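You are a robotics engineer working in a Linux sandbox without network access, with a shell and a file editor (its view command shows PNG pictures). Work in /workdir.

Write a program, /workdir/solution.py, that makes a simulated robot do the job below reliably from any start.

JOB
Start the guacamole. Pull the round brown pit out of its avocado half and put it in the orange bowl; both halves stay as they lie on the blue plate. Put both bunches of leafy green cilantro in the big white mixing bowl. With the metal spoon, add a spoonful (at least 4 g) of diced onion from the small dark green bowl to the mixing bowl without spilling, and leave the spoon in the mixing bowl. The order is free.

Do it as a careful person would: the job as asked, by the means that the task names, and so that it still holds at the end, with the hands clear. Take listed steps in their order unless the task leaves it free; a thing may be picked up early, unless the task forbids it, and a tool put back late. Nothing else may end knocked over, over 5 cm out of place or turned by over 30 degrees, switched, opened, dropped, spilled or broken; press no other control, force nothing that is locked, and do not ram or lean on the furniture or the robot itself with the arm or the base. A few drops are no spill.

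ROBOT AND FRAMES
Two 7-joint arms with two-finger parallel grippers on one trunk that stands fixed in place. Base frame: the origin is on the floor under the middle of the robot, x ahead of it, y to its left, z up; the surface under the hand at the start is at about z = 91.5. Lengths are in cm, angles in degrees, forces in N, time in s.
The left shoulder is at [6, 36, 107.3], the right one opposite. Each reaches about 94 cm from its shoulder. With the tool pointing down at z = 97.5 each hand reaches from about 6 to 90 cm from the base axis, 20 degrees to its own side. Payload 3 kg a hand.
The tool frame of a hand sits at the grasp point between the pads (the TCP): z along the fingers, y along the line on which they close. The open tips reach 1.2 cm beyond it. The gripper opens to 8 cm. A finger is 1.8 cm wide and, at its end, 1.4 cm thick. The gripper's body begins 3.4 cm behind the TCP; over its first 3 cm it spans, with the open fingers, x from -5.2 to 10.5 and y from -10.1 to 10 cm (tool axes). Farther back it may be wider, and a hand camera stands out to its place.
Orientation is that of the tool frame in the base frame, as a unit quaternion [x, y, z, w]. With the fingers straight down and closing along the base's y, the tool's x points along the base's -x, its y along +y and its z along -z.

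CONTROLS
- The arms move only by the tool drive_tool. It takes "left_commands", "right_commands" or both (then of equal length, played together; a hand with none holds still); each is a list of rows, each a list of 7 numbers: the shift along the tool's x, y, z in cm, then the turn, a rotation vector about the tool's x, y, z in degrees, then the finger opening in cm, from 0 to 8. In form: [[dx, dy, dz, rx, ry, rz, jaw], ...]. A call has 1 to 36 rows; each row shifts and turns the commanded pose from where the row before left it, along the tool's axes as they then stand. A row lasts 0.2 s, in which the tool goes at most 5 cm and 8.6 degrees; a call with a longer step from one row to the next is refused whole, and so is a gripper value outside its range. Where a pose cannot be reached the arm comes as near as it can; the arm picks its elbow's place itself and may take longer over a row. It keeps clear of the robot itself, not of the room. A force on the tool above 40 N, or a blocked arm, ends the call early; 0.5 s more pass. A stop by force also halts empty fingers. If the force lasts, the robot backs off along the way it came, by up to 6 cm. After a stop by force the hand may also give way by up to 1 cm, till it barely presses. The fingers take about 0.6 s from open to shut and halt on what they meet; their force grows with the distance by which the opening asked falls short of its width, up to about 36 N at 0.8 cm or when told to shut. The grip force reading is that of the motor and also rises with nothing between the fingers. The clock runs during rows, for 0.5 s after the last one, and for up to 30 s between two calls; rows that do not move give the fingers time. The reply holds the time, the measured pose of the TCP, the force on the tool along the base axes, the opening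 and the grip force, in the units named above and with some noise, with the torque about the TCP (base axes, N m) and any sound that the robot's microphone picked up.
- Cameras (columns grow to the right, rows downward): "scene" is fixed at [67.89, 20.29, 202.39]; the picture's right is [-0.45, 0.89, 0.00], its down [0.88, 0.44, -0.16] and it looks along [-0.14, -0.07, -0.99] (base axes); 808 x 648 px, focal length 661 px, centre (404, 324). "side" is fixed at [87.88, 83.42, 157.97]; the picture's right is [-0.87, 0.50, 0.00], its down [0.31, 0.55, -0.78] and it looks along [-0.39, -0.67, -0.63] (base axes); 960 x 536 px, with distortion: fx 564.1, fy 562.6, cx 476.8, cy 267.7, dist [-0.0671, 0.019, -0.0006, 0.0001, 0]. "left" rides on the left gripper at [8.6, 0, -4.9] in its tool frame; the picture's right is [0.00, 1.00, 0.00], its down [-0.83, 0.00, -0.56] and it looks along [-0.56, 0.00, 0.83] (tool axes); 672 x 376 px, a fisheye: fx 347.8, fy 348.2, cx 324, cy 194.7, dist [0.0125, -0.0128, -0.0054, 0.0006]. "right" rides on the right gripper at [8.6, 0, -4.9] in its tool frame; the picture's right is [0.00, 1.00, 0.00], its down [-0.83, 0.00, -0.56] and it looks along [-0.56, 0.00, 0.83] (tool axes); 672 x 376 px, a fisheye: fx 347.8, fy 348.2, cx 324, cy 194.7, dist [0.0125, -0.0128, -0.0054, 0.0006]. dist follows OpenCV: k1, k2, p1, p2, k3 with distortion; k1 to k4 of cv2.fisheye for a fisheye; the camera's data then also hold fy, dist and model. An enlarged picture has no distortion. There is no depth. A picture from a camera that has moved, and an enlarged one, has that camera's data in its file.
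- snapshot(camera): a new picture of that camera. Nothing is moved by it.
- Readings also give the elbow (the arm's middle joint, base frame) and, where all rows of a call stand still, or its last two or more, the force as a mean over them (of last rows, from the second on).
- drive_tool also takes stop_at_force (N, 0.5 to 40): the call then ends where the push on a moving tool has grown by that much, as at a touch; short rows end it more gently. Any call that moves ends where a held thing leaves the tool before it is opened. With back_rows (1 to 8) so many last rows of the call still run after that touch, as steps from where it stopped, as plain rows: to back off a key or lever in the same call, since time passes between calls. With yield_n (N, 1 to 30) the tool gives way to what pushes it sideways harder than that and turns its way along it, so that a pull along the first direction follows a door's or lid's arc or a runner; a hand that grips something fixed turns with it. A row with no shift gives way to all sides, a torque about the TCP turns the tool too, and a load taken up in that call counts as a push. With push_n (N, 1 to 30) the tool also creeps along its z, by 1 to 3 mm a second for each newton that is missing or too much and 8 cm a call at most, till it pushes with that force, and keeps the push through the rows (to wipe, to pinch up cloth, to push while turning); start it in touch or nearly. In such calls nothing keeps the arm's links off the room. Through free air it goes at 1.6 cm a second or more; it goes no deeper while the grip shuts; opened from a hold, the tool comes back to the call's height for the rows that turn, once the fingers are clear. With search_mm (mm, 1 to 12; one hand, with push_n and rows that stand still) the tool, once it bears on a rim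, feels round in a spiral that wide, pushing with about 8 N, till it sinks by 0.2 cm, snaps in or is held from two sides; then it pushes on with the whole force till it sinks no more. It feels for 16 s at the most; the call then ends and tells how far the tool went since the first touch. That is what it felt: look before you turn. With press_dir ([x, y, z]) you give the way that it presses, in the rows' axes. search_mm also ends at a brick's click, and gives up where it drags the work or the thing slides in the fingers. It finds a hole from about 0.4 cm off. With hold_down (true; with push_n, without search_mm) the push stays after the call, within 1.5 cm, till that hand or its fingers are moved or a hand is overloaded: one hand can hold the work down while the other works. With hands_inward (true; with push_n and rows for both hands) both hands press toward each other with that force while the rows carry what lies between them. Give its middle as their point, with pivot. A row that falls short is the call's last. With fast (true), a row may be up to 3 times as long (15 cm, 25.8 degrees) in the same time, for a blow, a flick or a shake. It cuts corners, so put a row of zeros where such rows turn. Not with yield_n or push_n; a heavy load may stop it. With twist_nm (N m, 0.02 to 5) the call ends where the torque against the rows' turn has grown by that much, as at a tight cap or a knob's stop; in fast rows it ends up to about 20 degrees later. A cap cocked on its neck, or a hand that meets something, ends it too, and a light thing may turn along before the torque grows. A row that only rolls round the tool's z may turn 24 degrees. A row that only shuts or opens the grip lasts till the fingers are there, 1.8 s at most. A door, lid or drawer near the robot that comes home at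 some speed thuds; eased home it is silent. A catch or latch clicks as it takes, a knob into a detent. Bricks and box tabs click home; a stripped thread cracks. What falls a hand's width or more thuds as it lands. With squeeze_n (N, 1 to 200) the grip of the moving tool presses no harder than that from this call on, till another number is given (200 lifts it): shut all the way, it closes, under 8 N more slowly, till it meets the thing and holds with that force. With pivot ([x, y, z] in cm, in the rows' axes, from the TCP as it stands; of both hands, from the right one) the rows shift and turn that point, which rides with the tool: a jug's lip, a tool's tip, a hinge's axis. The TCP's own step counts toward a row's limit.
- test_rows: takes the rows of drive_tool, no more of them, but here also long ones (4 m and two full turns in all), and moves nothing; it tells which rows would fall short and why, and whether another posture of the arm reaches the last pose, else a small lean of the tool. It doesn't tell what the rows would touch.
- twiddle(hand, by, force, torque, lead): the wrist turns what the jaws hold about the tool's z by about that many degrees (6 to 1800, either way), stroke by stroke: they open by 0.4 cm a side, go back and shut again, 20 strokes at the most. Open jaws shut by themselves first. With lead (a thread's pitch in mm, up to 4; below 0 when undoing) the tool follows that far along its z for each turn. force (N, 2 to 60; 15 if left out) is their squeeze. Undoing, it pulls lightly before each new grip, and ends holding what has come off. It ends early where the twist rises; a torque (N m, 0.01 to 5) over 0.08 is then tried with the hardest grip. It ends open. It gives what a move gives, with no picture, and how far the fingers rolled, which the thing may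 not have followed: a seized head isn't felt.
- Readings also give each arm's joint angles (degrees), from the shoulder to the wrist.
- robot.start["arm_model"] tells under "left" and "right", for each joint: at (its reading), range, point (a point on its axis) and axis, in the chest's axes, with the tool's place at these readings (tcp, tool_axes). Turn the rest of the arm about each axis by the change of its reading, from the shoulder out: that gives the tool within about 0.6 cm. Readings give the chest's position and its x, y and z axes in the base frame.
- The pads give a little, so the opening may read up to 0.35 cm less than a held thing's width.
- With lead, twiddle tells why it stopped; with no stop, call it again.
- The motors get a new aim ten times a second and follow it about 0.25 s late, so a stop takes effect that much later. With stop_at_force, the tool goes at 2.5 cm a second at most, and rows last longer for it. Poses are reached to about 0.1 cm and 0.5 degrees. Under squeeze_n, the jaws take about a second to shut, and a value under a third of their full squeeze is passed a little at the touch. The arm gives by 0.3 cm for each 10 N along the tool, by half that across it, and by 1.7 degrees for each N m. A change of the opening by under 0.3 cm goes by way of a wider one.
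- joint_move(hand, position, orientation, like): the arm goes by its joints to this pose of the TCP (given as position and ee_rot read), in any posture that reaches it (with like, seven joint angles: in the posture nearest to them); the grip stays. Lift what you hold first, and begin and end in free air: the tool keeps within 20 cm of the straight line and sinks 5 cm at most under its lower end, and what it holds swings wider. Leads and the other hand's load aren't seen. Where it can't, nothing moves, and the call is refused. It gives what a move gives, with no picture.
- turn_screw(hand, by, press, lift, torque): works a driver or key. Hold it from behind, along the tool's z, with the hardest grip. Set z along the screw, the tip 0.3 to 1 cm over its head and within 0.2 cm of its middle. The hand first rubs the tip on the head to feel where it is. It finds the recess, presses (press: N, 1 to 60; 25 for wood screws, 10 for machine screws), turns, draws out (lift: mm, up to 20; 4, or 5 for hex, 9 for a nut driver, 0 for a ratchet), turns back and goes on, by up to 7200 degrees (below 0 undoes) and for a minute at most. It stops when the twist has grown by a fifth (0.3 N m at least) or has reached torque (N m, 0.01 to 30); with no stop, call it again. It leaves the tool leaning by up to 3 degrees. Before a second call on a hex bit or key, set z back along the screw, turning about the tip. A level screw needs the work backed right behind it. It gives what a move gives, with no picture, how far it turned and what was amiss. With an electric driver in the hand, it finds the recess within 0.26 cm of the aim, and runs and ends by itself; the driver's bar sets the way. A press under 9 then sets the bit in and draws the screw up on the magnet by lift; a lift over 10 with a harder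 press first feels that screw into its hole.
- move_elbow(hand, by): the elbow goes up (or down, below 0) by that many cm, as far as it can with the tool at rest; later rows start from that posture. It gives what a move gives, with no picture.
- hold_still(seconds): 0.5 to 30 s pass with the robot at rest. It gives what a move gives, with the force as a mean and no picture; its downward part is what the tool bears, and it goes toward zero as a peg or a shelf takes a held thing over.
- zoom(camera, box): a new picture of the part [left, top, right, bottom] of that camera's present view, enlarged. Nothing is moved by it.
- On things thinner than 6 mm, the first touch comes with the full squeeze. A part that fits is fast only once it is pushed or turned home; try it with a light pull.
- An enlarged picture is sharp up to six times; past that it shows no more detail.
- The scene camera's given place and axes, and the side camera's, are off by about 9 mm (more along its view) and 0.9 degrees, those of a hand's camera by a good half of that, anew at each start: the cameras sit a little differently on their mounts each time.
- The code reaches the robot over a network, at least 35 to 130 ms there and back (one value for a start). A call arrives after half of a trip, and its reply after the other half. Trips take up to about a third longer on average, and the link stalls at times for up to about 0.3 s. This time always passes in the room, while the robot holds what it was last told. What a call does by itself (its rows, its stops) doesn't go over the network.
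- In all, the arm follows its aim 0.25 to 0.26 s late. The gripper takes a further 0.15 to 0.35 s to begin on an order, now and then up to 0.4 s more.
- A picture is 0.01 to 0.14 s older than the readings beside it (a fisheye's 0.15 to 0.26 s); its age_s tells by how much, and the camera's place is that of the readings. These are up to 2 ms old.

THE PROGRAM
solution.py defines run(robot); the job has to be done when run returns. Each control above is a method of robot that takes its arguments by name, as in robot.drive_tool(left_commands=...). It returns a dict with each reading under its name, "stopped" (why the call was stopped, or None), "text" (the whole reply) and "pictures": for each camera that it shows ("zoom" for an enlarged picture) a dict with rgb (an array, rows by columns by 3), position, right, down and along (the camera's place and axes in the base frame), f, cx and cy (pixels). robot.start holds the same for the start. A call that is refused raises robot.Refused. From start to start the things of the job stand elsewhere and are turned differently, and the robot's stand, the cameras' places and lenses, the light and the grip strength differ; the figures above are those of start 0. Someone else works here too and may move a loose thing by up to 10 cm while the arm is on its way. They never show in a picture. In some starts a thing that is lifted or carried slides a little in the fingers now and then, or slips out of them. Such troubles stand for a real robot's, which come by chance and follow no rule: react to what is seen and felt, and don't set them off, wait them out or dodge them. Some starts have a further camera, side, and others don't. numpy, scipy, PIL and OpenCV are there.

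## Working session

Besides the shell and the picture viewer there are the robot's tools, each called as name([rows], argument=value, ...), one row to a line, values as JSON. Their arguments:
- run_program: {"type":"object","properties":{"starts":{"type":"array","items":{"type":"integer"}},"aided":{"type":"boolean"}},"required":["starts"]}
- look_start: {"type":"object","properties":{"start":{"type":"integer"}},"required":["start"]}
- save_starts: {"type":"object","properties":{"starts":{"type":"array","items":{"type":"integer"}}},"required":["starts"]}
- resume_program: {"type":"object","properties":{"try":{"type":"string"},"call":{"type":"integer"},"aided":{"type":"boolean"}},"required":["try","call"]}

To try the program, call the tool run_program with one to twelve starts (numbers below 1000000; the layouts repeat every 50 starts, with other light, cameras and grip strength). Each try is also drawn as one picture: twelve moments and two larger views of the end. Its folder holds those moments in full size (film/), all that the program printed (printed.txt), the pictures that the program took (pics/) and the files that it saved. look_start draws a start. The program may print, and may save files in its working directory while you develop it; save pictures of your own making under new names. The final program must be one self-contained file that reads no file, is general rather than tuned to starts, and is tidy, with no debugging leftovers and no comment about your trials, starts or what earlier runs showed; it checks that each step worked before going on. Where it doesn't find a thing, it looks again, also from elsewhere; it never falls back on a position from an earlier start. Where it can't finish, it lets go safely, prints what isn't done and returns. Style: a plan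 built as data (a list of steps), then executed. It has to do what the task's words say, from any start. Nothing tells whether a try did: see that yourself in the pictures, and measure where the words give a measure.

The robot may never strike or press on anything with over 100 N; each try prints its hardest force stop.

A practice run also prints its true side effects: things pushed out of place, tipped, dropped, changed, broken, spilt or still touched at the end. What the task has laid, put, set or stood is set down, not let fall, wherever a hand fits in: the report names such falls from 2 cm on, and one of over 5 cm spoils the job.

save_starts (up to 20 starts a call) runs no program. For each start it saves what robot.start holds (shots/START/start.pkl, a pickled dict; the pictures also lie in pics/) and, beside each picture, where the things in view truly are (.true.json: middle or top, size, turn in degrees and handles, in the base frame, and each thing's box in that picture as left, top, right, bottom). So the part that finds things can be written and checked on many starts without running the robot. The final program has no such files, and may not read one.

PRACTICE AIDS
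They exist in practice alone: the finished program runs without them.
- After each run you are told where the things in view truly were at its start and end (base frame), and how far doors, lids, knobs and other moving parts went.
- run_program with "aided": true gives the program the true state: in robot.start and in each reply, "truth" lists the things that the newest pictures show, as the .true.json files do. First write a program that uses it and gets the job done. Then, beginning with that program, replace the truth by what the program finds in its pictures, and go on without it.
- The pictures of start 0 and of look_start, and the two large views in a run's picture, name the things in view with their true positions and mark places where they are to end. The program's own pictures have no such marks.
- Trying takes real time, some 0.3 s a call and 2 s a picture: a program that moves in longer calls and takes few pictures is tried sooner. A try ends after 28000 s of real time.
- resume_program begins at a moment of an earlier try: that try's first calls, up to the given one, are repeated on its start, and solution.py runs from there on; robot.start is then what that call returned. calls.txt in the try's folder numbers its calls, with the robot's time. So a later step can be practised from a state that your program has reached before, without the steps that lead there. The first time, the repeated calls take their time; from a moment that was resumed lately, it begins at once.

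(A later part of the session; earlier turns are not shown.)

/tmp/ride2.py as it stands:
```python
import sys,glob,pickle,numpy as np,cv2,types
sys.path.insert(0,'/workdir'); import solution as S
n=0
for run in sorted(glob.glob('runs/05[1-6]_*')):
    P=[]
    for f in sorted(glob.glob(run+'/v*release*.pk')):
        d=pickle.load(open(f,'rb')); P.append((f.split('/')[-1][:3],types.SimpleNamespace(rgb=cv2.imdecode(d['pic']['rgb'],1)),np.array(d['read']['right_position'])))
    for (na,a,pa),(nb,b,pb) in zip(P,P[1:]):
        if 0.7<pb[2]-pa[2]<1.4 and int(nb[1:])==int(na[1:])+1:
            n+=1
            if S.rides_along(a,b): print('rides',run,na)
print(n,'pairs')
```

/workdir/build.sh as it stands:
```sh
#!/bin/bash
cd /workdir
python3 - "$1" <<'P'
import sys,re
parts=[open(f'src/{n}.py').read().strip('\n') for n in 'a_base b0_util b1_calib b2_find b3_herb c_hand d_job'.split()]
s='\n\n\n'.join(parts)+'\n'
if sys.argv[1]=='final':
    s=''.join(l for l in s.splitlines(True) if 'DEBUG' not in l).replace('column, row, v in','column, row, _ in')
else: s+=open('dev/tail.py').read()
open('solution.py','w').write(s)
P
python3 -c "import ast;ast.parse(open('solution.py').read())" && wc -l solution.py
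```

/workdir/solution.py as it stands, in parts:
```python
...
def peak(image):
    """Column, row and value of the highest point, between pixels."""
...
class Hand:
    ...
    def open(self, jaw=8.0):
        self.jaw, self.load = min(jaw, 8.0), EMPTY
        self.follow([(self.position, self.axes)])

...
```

run_program(starts=[241,242,243,244,245,246,247,248,249,210,220,223])

```text
start 241: the program ran to its end; ended at 437 s after 199 calls; force stops 0; side effects: none; picture: runs/057_start241/film.png
truly, at the start (base frame, cm): avocado pit middle [77.0, 40.2, 95.3], turned 180.0 degrees; serving bowl middle [50.8, 47.8, 94.3], turned 138.0 degrees; cilantro bunch middle [69.8, -21.5, 96.7], turned -180.0 degrees; mixing bowl middle [77.0, 19.5, 96.3], turned -180.0 degrees; cilantro bunch middle [69.1, -27.1, 97.3], turned 180.0 degrees; spoon middle [47.6, 15.5, 92.4], turned -85.0 degrees; onion prep bowl middle [59.5, 17.0, 94.0], turned -180.0 degrees; unpitted avocado flesh middle [75.8, 40.0, 93.6], turned -172.0 degrees; avocado skin middle [75.8, 40.0, 93.5], turned -172.0 degrees; pitted avocado flesh middle [75.9, 48.0, 93.6], turned 12.0 degrees; avocado skin middle [75.9, 48.0, 93.5], turned 12.0 degrees; blue plate middle [76.0, 44.0, 92.5], turned 180.0 degrees
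truly, at the end (base frame, cm): avocado pit middle [50.8, 47.6, 94.1], turned 180.0 degrees; serving bowl middle [50.8, 47.8, 94.3], turned 139.0 degrees; cilantro bunch middle [71.8, 21.6, 97.3], turned -144.0 degrees; mixing bowl middle [77.0, 19.5, 96.3], turned -180.0 degrees; cilantro bunch middle [76.9, 15.2, 100.3], turned -160.0 degrees; spoon middle [76.3, 17.9, 96.5], turned 40.0 degrees; onion prep bowl middle [59.5, 17.0, 94.0], turned -180.0 degrees
truly, parts that move: kettle switch turns from 0 (shut) to 14 (open) degrees: 0 at the start, 0 to 0 on the way, 0 at the end; dishwasher power button slides from 0 (shut) to 2 (open) mm: -0 at the start, -0 to -0 on the way, -0 at the end; dishwasher start button slides from 0 (shut) to 2 (open) mm: -0 at the start, -0 to -0 on the way, -0 at the end; kettle lid turns from 0 (shut) to 82 (open) degrees: -0 at the start, -0 to -0 on the way, -0 at the end
Every step is done and checked.

start 242: the program ran to its end; ended at 368 s after 165 calls; force stops 0; side effects: none; picture: runs/057_start242/film.png
truly, at the start (base frame, cm): avocado pit middle [72.0, 35.2, 95.3], turned 180.0 degrees; serving bowl middle [48.7, 46.5, 94.3], turned 69.0 degrees; cilantro bunch middle [64.8, -26.5, 96.7], turned 180.0 degrees; mixing bowl middle [72.0, 14.5, 96.3], turned 180.0 degrees; cilantro bunch middle [64.1, -32.1, 97.3], turned 180.0 degrees; spoon middle [43.2, 23.6, 92.4], turned -75.0 degrees; onion prep bowl middle [54.5, 12.0, 94.0], turned 180.0 degrees; red onion middle [77.5, -19.7, 96.8], turned -160.0 degrees; cutting board middle [67.3, -24.0, 92.5], turned -179.0 degrees; lime half middle [60.4, -37.8, 94.8], turned -140.0 degrees; pepper shaker middle [78.6, -30.3,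 98.0], turned -95.0 degrees; salt shaker middle [75.6, -36.2, 98.0], turned -95.0 degrees; lime half middle [66.8, -38.4, 94.8], turned 180.0 degrees
truly, at the end (base frame, cm): avocado pit middle [48.9, 46.3, 94.1], turned -180.0 degrees; serving bowl middle [48.7, 46.5, 94.3], turned 69.0 degrees; cilantro bunch middle [66.8, 16.1, 97.2], turned -138.0 degrees; mixing bowl middle [72.0, 14.5, 96.3], turned 180.0 degrees; cilantro bunch middle [72.2, 14.4, 100.5], turned -144.0 degrees; spoon middle [71.7, 12.4, 96.5], turned 36.0 degrees; onion prep bowl middle [54.5, 12.0, 94.0], turned 180.0 degrees; lime half middle [60.4, -37.8, 94.8], turned -140.0 degrees; avocado middle [50.0, 75.0, 94.7], turned 180.0 degrees
truly, parts that move: dishwasher power button slides from 0 (shut) to 2 (open) mm: -0 at the start, -0 to -0 on the way, -0 at the end; kettle switch turns from 0 (shut) to 14 (open) degrees: 0 at the start, 0 to 0 on the way, 0 at the end; kettle lid turns from 0 (shut) to 82 (open) degrees: -0 at the start, -0 to -0 on the way, -0 at the end; dishwasher start button slides from 0 (shut) to 2 (open) mm: -0 at the start, -0 to -0 on the way, -0 at the end
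Every step is done and checked.

start 243: the program ran to its end; ended at 363 s after 168 calls; force stops 0; side effects: none; picture: runs/057_start243/film.png
truly, at the start (base frame, cm): avocado pit middle [77.0, 35.2, 95.3], turned 180.0 degrees; serving bowl middle [52.7, 41.3, 94.3], turned 89.0 degrees; cilantro bunch middle [69.8, -26.5, 96.7], turned 180.0 degrees; mixing bowl middle [77.0, 14.5, 96.3], turned 180.0 degrees; cilantro bunch middle [69.1, -32.1, 97.3], turned 180.0 degrees; spoon middle [49.0, 18.0, 92.4], turned -90.0 degrees; onion prep bowl middle [59.5, 12.0, 94.0], turned 180.0 degrees; cutting board middle [72.3, -24.0, 92.5], turned -179.0 degrees; unpitted avocado flesh middle [75.8, 35.0, 93.6], turned -172.0 degrees; lime half middle [65.4, -37.8, 94.8], turned -140.0 degrees; avocado skin middle [75.8, 35.0, 93.5], turned -172.0 degrees; pitted avocado flesh middle [75.9, 43.0, 93.6], turned 12.0 degrees; avocado skin middle [75.9, 43.0, 93.5], turned 12.0 degrees; blue plate middle [76.0, 39.0, 92.5], turned 180.0 degrees; red onion middle [82.5, -19.7, 96.8], turned -160.0 degrees; lime half middle [71.8, -38.4, 94.8], turned 180.0 degrees
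truly, at the end (base frame, cm): avocado pit middle [52.7, 41.1, 94.1], turned -180.0 degrees; serving bowl middle [52.7, 41.3, 94.3], turned 89.0 degrees; cilantro bunch middle [72.1, 16.6, 97.3], turned -146.0 degrees; mixing bowl middle [77.0, 14.5, 96.3], turned 180.0 degrees; cilantro bunch middle [77.1, 10.5, 100.2], turned -164.0 degrees; spoon middle [75.0, 12.3, 97.3], turned 32.0 degrees; onion prep bowl middle [59.5, 12.0, 94.0], turned -180.0 degrees; lime half middle [65.4, -37.8, 94.8], turned -140.0 degrees
truly, parts that move: dishwasher power button slides from 0 (shut) to 2 (open) mm: -0 at the start, -0 to -0 on the way, -0 at the end; dishwasher start button slides from 0 (shut) to 2 (open) mm: -0 at the start, -0 to -0 on the way, -0 at the end; kettle switch turns from 0 (shut) to 14 (open) degrees: 0 at the start, 0 to 0 on the way, 0 at the end; kettle lid turns from 0 (shut) to 82 (open) degrees: -0 at the start, -0 to -0 on the way, -0 at the end
Every step is done and checked.

start 244: the program ran to its end; ended at 372 s after 171 calls; force stops 0; side effects: none; picture: runs/057_start244/film.png
truly, at the start (base frame, cm): avocado pit middle [77.0, 35.2, 95.3], turned 180.0 degrees; serving bowl middle [51.2, 45.8, 94.3], turned 122.0 degrees; cilantro bunch middle [69.8, -26.5, 96.7], turned 180.0 degrees; mixing bowl middle [77.0, 14.5, 96.3], turned 180.0 degrees; cilantro bunch middle [69.1, -32.1, 97.3], turned 180.0 degrees; spoon middle [49.0, 18.0, 92.4], turned -90.0 degrees; onion prep bowl middle [58.0, 14.4, 94.0], turned 7.0 degrees; lime half middle [65.4, -37.8, 94.8], turned -140.0 degrees; cutting board middle [72.3, -24.0, 92.5], turned -179.0 degrees
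truly, at the end (base frame, cm): avocado pit middle [51.4, 45.7, 94.1], turned -180.0 degrees; serving bowl middle [51.2, 45.8, 94.3], turned 122.0 degrees; cilantro bunch middle [73.8, 18.2, 100.4], turned -167.0 degrees; mixing bowl middle [77.0, 14.5, 96.3], turned 180.0 degrees; cilantro bunch middle [78.0, 10.7, 100.4], turned -155.0 degrees; spoon middle [75.7, 13.7, 96.4], turned 48.0 degrees; onion prep bowl middle [58.0, 14.4, 94.0], turned 7.0 degrees; lime half middle [65.4, -37.8, 94.8], turned -140.0 degrees
truly, parts that move: dishwasher power button slides from 0 (shut) to 2 (open) mm: -0 at the start, -0 to -0 on the way, -0 at the end; dishwasher start button slides from 0 (shut) to 2 (open) mm: -0 at the start, -0 to -0 on the way, -0 at the end; kettle switch turns from 0 (shut) to 14 (open) degrees: 0 at the start, 0 to 0 on the way, 0 at the end; kettle lid turns from 0 (shut) to 82 (open) degrees: -0 at the start, -0 to -0 on the way, -0 at the end
Every step is done and checked.

start 245: the program ran to its end; ended at 361 s after 164 calls; force stops 0; side effects: none; picture: runs/057_start245/film.png
truly, at the start (base frame, cm): avocado pit middle [77.0, 40.2, 95.3], turned 180.0 degrees; serving bowl middle [52.9, 44.8, 94.3], turned 124.0 degrees; cilantro bunch middle [69.8, -21.5, 96.7], turned 180.0 degrees; mixing bowl middle [77.0, 19.5, 96.3], turned 180.0 degrees; cilantro bunch middle [69.1, -27.1, 97.3], turned 180.0 degrees; spoon middle [49.0, 23.0, 92.4], turned -90.0 degrees; onion prep bowl middle [59.5, 17.0, 94.0], turned 180.0 degrees; lime half middle [65.4, -32.8, 94.8], turned -140.0 degrees; cutting board middle [72.3, -19.0, 92.5], turned -179.0 degrees; red onion middle [82.5, -14.7, 96.8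], turned -160.0 degrees; lime half middle [71.8, -33.4, 94.8], turned 180.0 degrees; pepper shaker middle [83.6, -25.3, 98.0], turned -95.0 degrees; salt shaker middle [80.6, -31.2, 98.0], turned -95.0 degrees
truly, at the end (base frame, cm): avocado pit middle [52.9, 44.7, 94.1], turned -180.0 degrees; serving bowl middle [52.9, 44.8, 94.3], turned 124.0 degrees; cilantro bunch middle [72.4, 21.3, 97.3], turned -145.0 degrees; mixing bowl middle [77.0, 19.5, 96.3], turned -180.0 degrees; cilantro bunch middle [77.0, 15.0, 100.3], turned -162.0 degrees; spoon middle [75.8, 17.2, 97.1], turned 35.0 degrees; onion prep bowl middle [59.5, 17.0, 94.0], turned 180.0 degrees
truly, parts that move: dishwasher power button slides from 0 (shut) to 2 (open) mm: -0 at the start, -0 to -0 on the way, -0 at the end; dishwasher start button slides from 0 (shut) to 2 (open) mm: -0 at the start, -0 to -0 on the way, -0 at the end; kettle switch turns from 0 (shut) to 14 (open) degrees: 0 at the start, 0 to 0 on the way, 0 at the end; kettle lid turns from 0 (shut) to 82 (open) degrees: -0 at the start, -0 to -0 on the way, -0 at the end
Every step is done and checked.

start 246: the program ran to its end; ended at 406 s after 186 calls; force stops 0; side effects: none; picture: runs/057_start246/film.png
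truly, at the start (base frame, cm): avocado pit middle [72.0, 35.2, 95.3], turned 180.0 degrees; serving bowl middle [46.7, 33.0, 94.3], turned 148.0 degrees; cilantro bunch middle [64.8, -26.5, 96.7], turned 180.0 degrees; mixing bowl middle [72.0, 14.5, 96.3], turned 180.0 degrees; cilantro bunch middle [64.1, -32.1, 97.3], turned 180.0 degrees; spoon middle [42.8, 11.7, 92.4], turned -94.0 degrees; onion prep bowl middle [52.6, 12.3, 94.0], turned 90.0 degrees; red onion middle [77.5, -19.7, 96.8], turned -160.0 degrees; pepper shaker middle [78.6, -30.3, 98.0], turned -95.0 degrees; unpitted avocado flesh middle [70.8, 35.0, 93.6], turned -172.0 degrees; cutting board middle [67.3, -24.0, 92.5], turned -179.0 degrees; avocado skin middle [70.8, 35.0, 93.5], turned -172.0 degrees; salt shaker middle [75.6, -36.2, 98.0], turned -95.0 degrees; pitted avocado flesh middle [70.9, 43.0, 93.6], turned 12.0 degrees; lime half middle [60.4, -37.8, 94.8], turned -140.0 degrees; lime half middle [66.8, -38.4, 94.8], turned 180.0 degrees
truly, at the end (base frame, cm): avocado pit middle [46.9, 32.9, 94.1], turned 179.0 degrees; serving bowl middle [46.7, 33.0, 94.3], turned 148.0 degrees; cilantro bunch middle [67.0, 16.0, 97.3], turned -139.0 degrees; mixing bowl middle [72.0, 14.5, 96.3], turned 180.0 degrees; cilantro bunch middle [72.8, 13.7, 100.7], turned -139.0 degrees; spoon middle [71.4, 12.7, 96.5], turned 35.0 degrees; onion prep bowl middle [52.6, 12.3, 94.0], turned 90.0 degrees; lime half middle [60.4, -37.8, 94.8], turned -140.0 degrees
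truly, parts that move: kettle lid turns from 0 (shut) to 82 (open) degrees: -0 at the start, -0 to -0 on the way, -0 at the end; kettle switch turns from 0 (shut) to 14 (open) degrees: 0 at the start, 0 to 0 on the way, 0 at the end; dishwasher power button slides from 0 (shut) to 2 (open) mm: -0 at the start, -0 to -0 on the way, -0 at the end; dishwasher start button slides from 0 (shut) to 2 (open) mm: -0 at the start, -0 to -0 on the way, -0 at the end
Every step is done and checked.

start 247: the program ran to its end; ended at 419 s after 183 calls; force stops 0; side effects: none; picture: runs/057_start247/film.png
truly, at the start (base frame, cm): avocado pit middle [77.0, 40.2, 95.3], turned 180.0 degrees; serving bowl middle [52.6, 52.1, 94.3], turned 5.0 degrees; cilantro bunch middle [69.8, -21.5, 96.7], turned 180.0 degrees; mixing bowl middle [77.0, 19.5, 96.3], turned 180.0 degrees; cilantro bunch middle [69.1, -27.1, 97.3], turned 180.0 degrees; spoon middle [49.0, 23.0, 92.4], turned -90.0 degrees; onion prep bowl middle [59.5, 17.0, 94.0], turned 180.0 degrees; cutting board middle [72.3, -19.0, 92.5], turned -179.0 degrees; red onion middle [82.5, -14.7, 96.8], turned -160.0 degrees; lime half middle [65.4, -32.8, 94.8], turned -140.0 degrees; dishwasher power button middle [51.2, -8.0, 82.5], slid to -0.0 (shut 0.0, open 0.2); dishwasher start button middle [51.2, -14.0, 82.5], slid to -0.0 (shut 0.0, open 0.2); pepper shaker middle [83.6, -25.3, 98.0], turned -95.0 degrees; lime half middle [71.8, -33.4, 94.8], turned 180.0 degrees; salt shaker middle [80.6, -31.2, 98.0], turned -95.0 degrees; unpitted avocado flesh middle [75.8, 40.0, 93.6], turned -172.0 degrees
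truly, at the end (base frame, cm): avocado pit middle [52.6, 51.9, 94.1], turned 180.0 degrees; serving bowl middle [52.6, 52.1, 94.3], turned 5.0 degrees; cilantro bunch middle [71.7, 21.7, 97.4], turned -145.0 degrees; mixing bowl middle [77.0, 19.5, 96.3], turned -180.0 degrees; cilantro bunch middle [76.6, 15.1, 100.4], turned -164.0 degrees; spoon middle [75.1, 17.2, 97.3], turned 39.0 degrees; onion prep bowl middle [59.5, 17.0, 94.0], turned 180.0 degrees
truly, parts that move: dishwasher power button slides from 0 (shut) to 2 (open) mm: -0 at the start, -0 to -0 on the way, -0 at the end; dishwasher start button slides from 0 (shut) to 2 (open) mm: -0 at the start, -0 to -0 on the way, -0 at the end; kettle switch turns from 0 (shut) to 14 (open) degrees: 0 at the start, 0 to 0 on the way, 0 at the end; kettle lid turns from 0 (shut) to 82 (open) degrees: -0 at the start, -0 to -0 on the way, -0 at the end
Trouble with a spoonful of onion and the spoon in the mixing bowl: the fingertips didn't meet the spoon's handle.
Every step is done and checked.

start 248: the program ran to its end; ended at 361 s after 173 calls; force stops 0; side effects: none; picture: runs/057_start248/film.png
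truly, at the start (base frame, cm): avocado pit middle [77.0, 30.2, 95.3], turned 180.0 degrees; serving bowl middle [53.6, 36.7, 94.3], turned 145.0 degrees; cilantro bunch middle [69.8, -31.5, 96.7], turned 180.0 degrees; mixing bowl middle [77.0, 9.5, 96.3], turned 180.0 degrees; cilantro bunch middle [69.1, -37.1, 97.3], turned 180.0 degrees; spoon middle [44.7, 5.7, 92.4], turned 95.0 degrees; onion prep bowl middle [56.7, 8.8, 94.0], turned -162.0 degrees; pitted avocado flesh middle [75.9, 38.0, 93.6], turned 12.0 degrees; unpitted avocado flesh middle [75.8, 30.0, 93.6], turned -172.0 degrees; avocado skin middle [75.9, 38.0, 93.5], turned 12.0 degrees; avocado skin middle [75.8, 30.0, 93.5], turned -172.0 degrees; cutting board middle [72.3, -29.0, 92.5], turned -179.0 degrees; blue plate middle [76.0, 34.0, 92.5], turned 180.0 degrees
truly, at the end (base frame, cm): avocado pit middle [53.6, 36.3, 94.1], turned -180.0 degrees; serving bowl middle [53.6, 36.7, 94.3], turned 145.0 degrees; cilantro bunch middle [72.2, 12.4, 97.3], turned -153.0 degrees; mixing bowl middle [77.0, 9.5, 96.3], turned 180.0 degrees; cilantro bunch middle [76.0, 4.7, 100.5], turned -169.0 degrees; spoon middle [75.0, 7.2, 97.3], turned 31.0 degrees; onion prep bowl middle [56.7, 8.8, 94.0], turned -162.0 degrees; avocado middle [55.0, 70.0, 94.7], turned 180.0 degrees; lime half middle [65.4, -42.8, 94.8], turned -140.0 degrees
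truly, parts that move: dishwasher power button slides from 0 (shut) to 2 (open) mm: -0 at the start, -0 to -0 on the way, -0 at the end; cutlery drawer slides from 0 (shut) to 360 (open) mm: 0 at the start, 0 to 0 on the way, 0 at the end; kettle switch turns from 0 (shut) to 14 (open) degrees: 0 at the start, 0 to 0 on the way, 0 at the end; dishwasher start button slides from 0 (shut) to 2 (open) mm: -0 at the start, -0 to -0 on the way, -0 at the end; kettle lid turns from 0 (shut) to 82 (open) degrees: -0 at the start, -0 to -0 on the way, -0 at the end
Every step is done and checked.

start 249: the program ran to its end; ended at 360 s after 166 calls; force stops 0; side effects: none; picture: runs/057_start249/film.png
truly, at the start (base frame, cm): avocado pit middle [77.0, 30.2, 95.3], turned 180.0 degrees; serving bowl middle [54.4, 36.3, 94.3], turned 4.0 degrees; cilantro bunch middle [69.8, -31.5, 96.7], turned 180.0 degrees; mixing bowl middle [77.0, 9.5, 96.3], turned 180.0 degrees; cilantro bunch middle [69.1, -37.1, 97.3], turned 180.0 degrees; spoon middle [48.3, 15.9, 92.4], turned -103.0 degrees; onion prep bowl middle [59.5, 7.0, 94.0], turned 180.0 degrees; unpitted avocado flesh middle [75.8, 30.0, 93.6], turned -172.0 degrees; avocado skin middle [75.8, 30.0, 93.5], turned -172.0 degrees; pitted avocado flesh middle [75.9, 38.0, 93.6], turned 12.0 degrees; avocado skin middle [75.9, 38.0, 93.5], turned 12.0 degrees; blue plate middle [76.0, 34.0, 92.5], turned 180.0 degrees
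truly, at the end (base frame, cm): avocado pit middle [54.5, 36.1, 94.1], turned 180.0 degrees; serving bowl middle [54.4, 36.3, 94.3], turned 4.0 degrees; cilantro bunch middle [72.2, 12.3, 97.3], turned -151.0 degrees; mixing bowl middle [77.0, 9.5, 96.3], turned 180.0 degrees; cilantro bunch middle [76.1, 4.8, 100.4], turned -168.0 degrees; spoon middle [74.9, 7.0, 97.4], turned 31.0 degrees; onion prep bowl middle [59.5, 7.0, 94.0], turned 180.0 degrees; lime half middle [65.4, -42.8, 94.8], turned -140.0 degrees
truly, parts that move: kettle switch turns from 0 (shut) to 14 (open) degrees: 0 at the start, 0 to 0 on the way, 0 at the end; dishwasher power button slides from 0 (shut) to 2 (open) mm: -0 at the start, -0 to -0 on the way, -0 at the end; dishwasher start button slides from 0 (shut) to 2 (open) mm: -0 at the start, -0 to -0 on the way, -0 at the end; kettle lid turns from 0 (shut) to 82 (open) degrees: -0 at the start, -0 to -0 on the way, -0 at the end
Every step is done and checked.

start 210: the program ran to its end; ended at 463 s after 208 calls; force stops 0; side effects: none; picture: runs/057_start210/film.png
truly, at the start (base frame, cm): avocado pit middle [77.0, 35.2, 95.3], turned 180.0 degrees; serving bowl middle [53.4, 45.5, 94.3], turned 143.0 degrees; cilantro bunch middle [69.8, -26.5, 96.7], turned -180.0 degrees; mixing bowl middle [77.0, 14.5, 96.3], turned -180.0 degrees; cilantro bunch middle [69.1, -32.1, 97.3], turned 180.0 degrees; spoon middle [48.4, 13.7, 92.4], turned 84.0 degrees; onion prep bowl middle [59.5, 12.0, 94.0], turned -180.0 degrees; unpitted avocado flesh middle [75.8, 35.0, 93.6], turned -172.0 degrees; avocado skin middle [75.8, 35.0, 93.5], turned -172.0 degrees; pitted avocado flesh middle [75.9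, 43.0, 93.6], turned 12.0 degrees; avocado skin middle [75.9, 43.0, 93.5], turned 12.0 degrees; blue plate middle [76.0, 39.0, 92.5], turned 180.0 degrees
truly, at the end (base frame, cm): avocado pit middle [53.6, 45.3, 94.1], turned 180.0 degrees; serving bowl middle [53.4, 45.5, 94.3], turned 143.0 degrees; cilantro bunch middle [71.8, 17.1, 97.4], turned -149.0 degrees; mixing bowl middle [76.9, 14.5, 96.3], turned -180.0 degrees; cilantro bunch middle [78.6, 11.5, 100.2], turned -138.0 degrees; spoon middle [74.1, 11.9, 97.6], turned 34.0 degrees; onion prep bowl middle [59.5, 12.0, 94.0], turned -180.0 degrees; lime half middle [65.4, -37.8, 94.8], turned -140.0 degrees
truly, parts that move: kettle switch turns from 0 (shut) to 14 (open) degrees: 0 at the start, 0 to 0 on the way, 0 at the end; dishwasher power button slides from 0 (shut) to 2 (open) mm: -0 at the start, -0 to -0 on the way, -0 at the end; dishwasher start button slides from 0 (shut) to 2 (open) mm: -0 at the start, -0 to -0 on the way, -0 at the end; cutlery drawer slides from 0 (shut) to 360 (open) mm: 0 at the start, 0 to 0 on the way, 0 at the end; kettle lid turns from 0 (shut) to 82 (open) degrees: -0 at the start, -0 to -0 on the way, -0 at the end
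Trouble with a spoonful of onion and the spoon in the mixing bowl: the left hand stopped in row 1 (left hand): the held thing left the tool; the commanded pose is now the measured one.
Every step is done and checked.

start 220: the program ran to its end; ended at 393 s after 177 calls; force stops 0; side effects: none; picture: runs/057_start220/film.png
truly, at the start (base frame, cm): avocado pit middle [77.0, 25.2, 95.3], turned 180.0 degrees; serving bowl middle [52.9, 31.4, 94.3], turned 121.0 degrees; cilantro bunch middle [69.8, -36.5, 96.7], turned 180.0 degrees; mixing bowl middle [77.0, 4.5, 96.3], turned 180.0 degrees; cilantro bunch middle [69.1, -42.1, 97.3], turned 180.0 degrees; spoon middle [52.4, 11.5, 92.4], turned 177.0 degrees; onion prep bowl middle [59.5, 2.0, 94.0], turned 180.0 degrees; unpitted avocado flesh middle [75.8, 25.0, 93.6], turned -172.0 degrees; pitted avocado flesh middle [75.9, 33.0, 93.6], turned 12.0 degrees; avocado skin middle [75.8, 25.0, 93.5], turned -172.0 degrees; avocado skin middle [75.9, 33.0, 93.5], turned 12.0 degrees; lime half middle [65.4, -47.8, 94.8], turned -140.0 degrees; blue plate middle [76.0, 29.0, 92.5], turned 180.0 degrees; cutting board middle [72.3, -34.0, 92.5], turned -179.0 degrees; lime half middle [71.8, -48.4, 94.8], turned 180.0 degrees; red onion middle [82.5, -29.7, 96.8], turned -160.0 degrees
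truly, at the end (base frame, cm): avocado pit middle [53.0, 31.3, 94.1], turned -180.0 degrees; serving bowl middle [52.9, 31.4, 94.3], turned 121.0 degrees; cilantro bunch middle [73.6, 7.5, 100.0], turned -163.0 degrees; mixing bowl middle [77.0, 4.5, 96.3], turned -180.0 degrees; cilantro bunch middle [78.0, 1.9, 100.6], turned -152.0 degrees; spoon middle [74.8, 2.3, 97.3], turned 30.0 degrees; onion prep bowl middle [59.5, 2.0, 94.0], turned 180.0 degrees; avocado middle [55.0, 65.0, 94.7], turned 180.0 degrees; lime half middle [65.4, -47.8, 94.8], turned -140.0 degrees
truly, parts that move: dishwasher start button slides from 0 (shut) to 2 (open) mm: -0 at the start, -0 to -0 on the way, -0 at the end; kettle switch turns from 0 (shut) to 14 (open) degrees: 0 at the start, 0 to 0 on the way, 0 at the end; kettle lid turns from 0 (shut) to 82 (open) degrees: -0 at the start, -0 to -0 on the way, -0 at the end; dishwasher power button slides from 0 (shut) to 2 (open) mm: -0 at the start, -0 to -0 on the way, -0 at the end
Every step is done and checked.

start 223: the program ran to its end; ended at 392 s after 179 calls; force stops 0; side effects: none; picture: runs/057_start223/film.png
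truly, at the start (base frame, cm): avocado pit middle [77.0, 35.2, 95.3], turned 180.0 degrees; serving bowl middle [50.6, 46.9, 94.3], turned -112.0 degrees; cilantro bunch middle [69.8, -26.5, 96.7], turned -180.0 degrees; mixing bowl middle [77.0, 14.5, 96.3], turned -180.0 degrees; cilantro bunch middle [69.1, -32.1, 97.3], turned 180.0 degrees; spoon middle [44.4, 16.8, 92.4], turned 106.0 degrees; onion prep bowl middle [59.5, 12.0, 94.0], turned -180.0 degrees; unpitted avocado flesh middle [75.8, 35.0, 93.6], turned -172.0 degrees; avocado skin middle [75.8, 35.0, 93.5], turned -172.0 degrees; pitted avocado flesh middle [75.9, 43.0, 93.6], turned 12.0 degrees; avocado skin middle [75.9, 43.0, 93.5], turned 12.0 degrees; blue plate middle [76.0, 39.0, 92.5], turned 180.0 degrees
truly, at the end (base frame, cm): avocado pit middle [50.7, 46.8, 94.1], turned 180.0 degrees; serving bowl middle [50.6, 46.9, 94.3], turned -112.0 degrees; cilantro bunch middle [72.1, 16.6, 97.3], turned -145.0 degrees; mixing bowl middle [77.0, 14.5, 96.3], turned 180.0 degrees; cilantro bunch middle [76.5, 9.8, 100.3], turned -167.0 degrees; spoon middle [74.9, 12.1, 97.3], turned 33.0 degrees; onion prep bowl middle [59.5, 12.0, 94.0], turned 180.0 degrees; lime half middle [65.4, -37.8, 94.8], turned -140.0 degrees
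truly, parts that move: kettle switch turns from 0 (shut) to 14 (open) degrees: 0 at the start, 0 to 0 on the way, 0 at the end; dishwasher power button slides from 0 (shut) to 2 (open) mm: -0 at the start, -0 to -0 on the way, -0 at the end; dishwasher start button slides from 0 (shut) to 2 (open) mm: -0 at the start, -0 to -0 on the way, -0 at the end; kettle lid turns from 0 (shut) to 82 (open) degrees: -0 at the start, -0 to -0 on the way, -0 at the end
Every step is done and checked.
```

```bash
cd /workdir && f=$(grep -l 'def rides_along' src/*.py) && echo $f && grep -A12 'def rides_along' $f && python3 - $f <<'E'
import sys,re
p=sys.argv[1]; s=open(p).read()
i=s.index('    old, new = old[top:bottom, left:right], new[top - 8'); j=s.index('> 0.6\n',i)+len('> 0.6\n')
s=s[:i]+'''    old, new = old[top:bottom, left:right], new[top - 20:bottom + 20, left - 8:right + 8]
    _, row, likeness = peak(cv2.matchTemplate(new, old, cv2.TM_CCOEFF_NORMED))
    return likeness > 0.6 and abs(row - 20) < 6
'''+s[j:]
open(p,'w').write(s)
E
./build.sh final && python3 /tmp/ride2.py && diff /tmp/final_057.py solution.py; awk 'length>100' solution.py | wc -l; grep -cE 'DEBUG|pickle|truth' solution.py; md5sum solution.py
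```

```text
src/b3_herb.py
def rides_along(before, after):
    """Whether the leaves before a hand's camera have stayed in their place in the picture."""
    height, width = before.rgb.shape[:2]
    old, new = [cv2.GaussianBlur(grey, (0, 0), 2) - cv2.GaussianBlur(grey, (0, 0), 12)
                for grey in (np.float32(before.rgb[..., 1]), np.float32(after.rgb[..., 1]))]
    top, bottom, left, right = height // 5, 4 * height // 5, 2 * width // 5, 3 * width // 5
    old, new = old[top:bottom, left:right], new[top - 8:bottom + 8, left - 8:right + 8]
    DEBUG.append(cv2.matchTemplate(new, old, cv2.TM_CCOEFF_NORMED).max())
    return cv2.matchTemplate(new, old, cv2.TM_CCOEFF_NORMED).max() > 0.6


def still_there(before, after, point):
    """Whether two pictures show the same leaves at the point."""
1470 solution.py
rides runs/051_start212 v01
141 pairs
603,604c603,605
<     old, new = old[top:bottom, left:right], new[top - 8:bottom + 8, left - 8:right + 8]
<     return cv2.matchTemplate(new, old, cv2.TM_CCOEFF_NORMED).max() > 0.6
---
>     old, new = old[top:bottom, left:right], new[top - 20:bottom + 20, left - 8:right + 8]
>     _, row, likeness = peak(cv2.matchTemplate(new, old, cv2.TM_CCOEFF_NORMED))
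>     return likeness > 0.6 and abs(row - 20) < 6
0
0
f56ceae4aa6f4afa9db8bf2f7f955735  solution.py
```

```bash
cd /workdir && cp solution.py /tmp/final_058.py && cp -r src /tmp/src_058 && md5sum solution.py && ls runs | sed 's/.*start//' | sort -nu | awk '$1>=250' | tr '\n' ' '
```

```text
f56ceae4aa6f4afa9db8bf2f7f955735  solution.py
```

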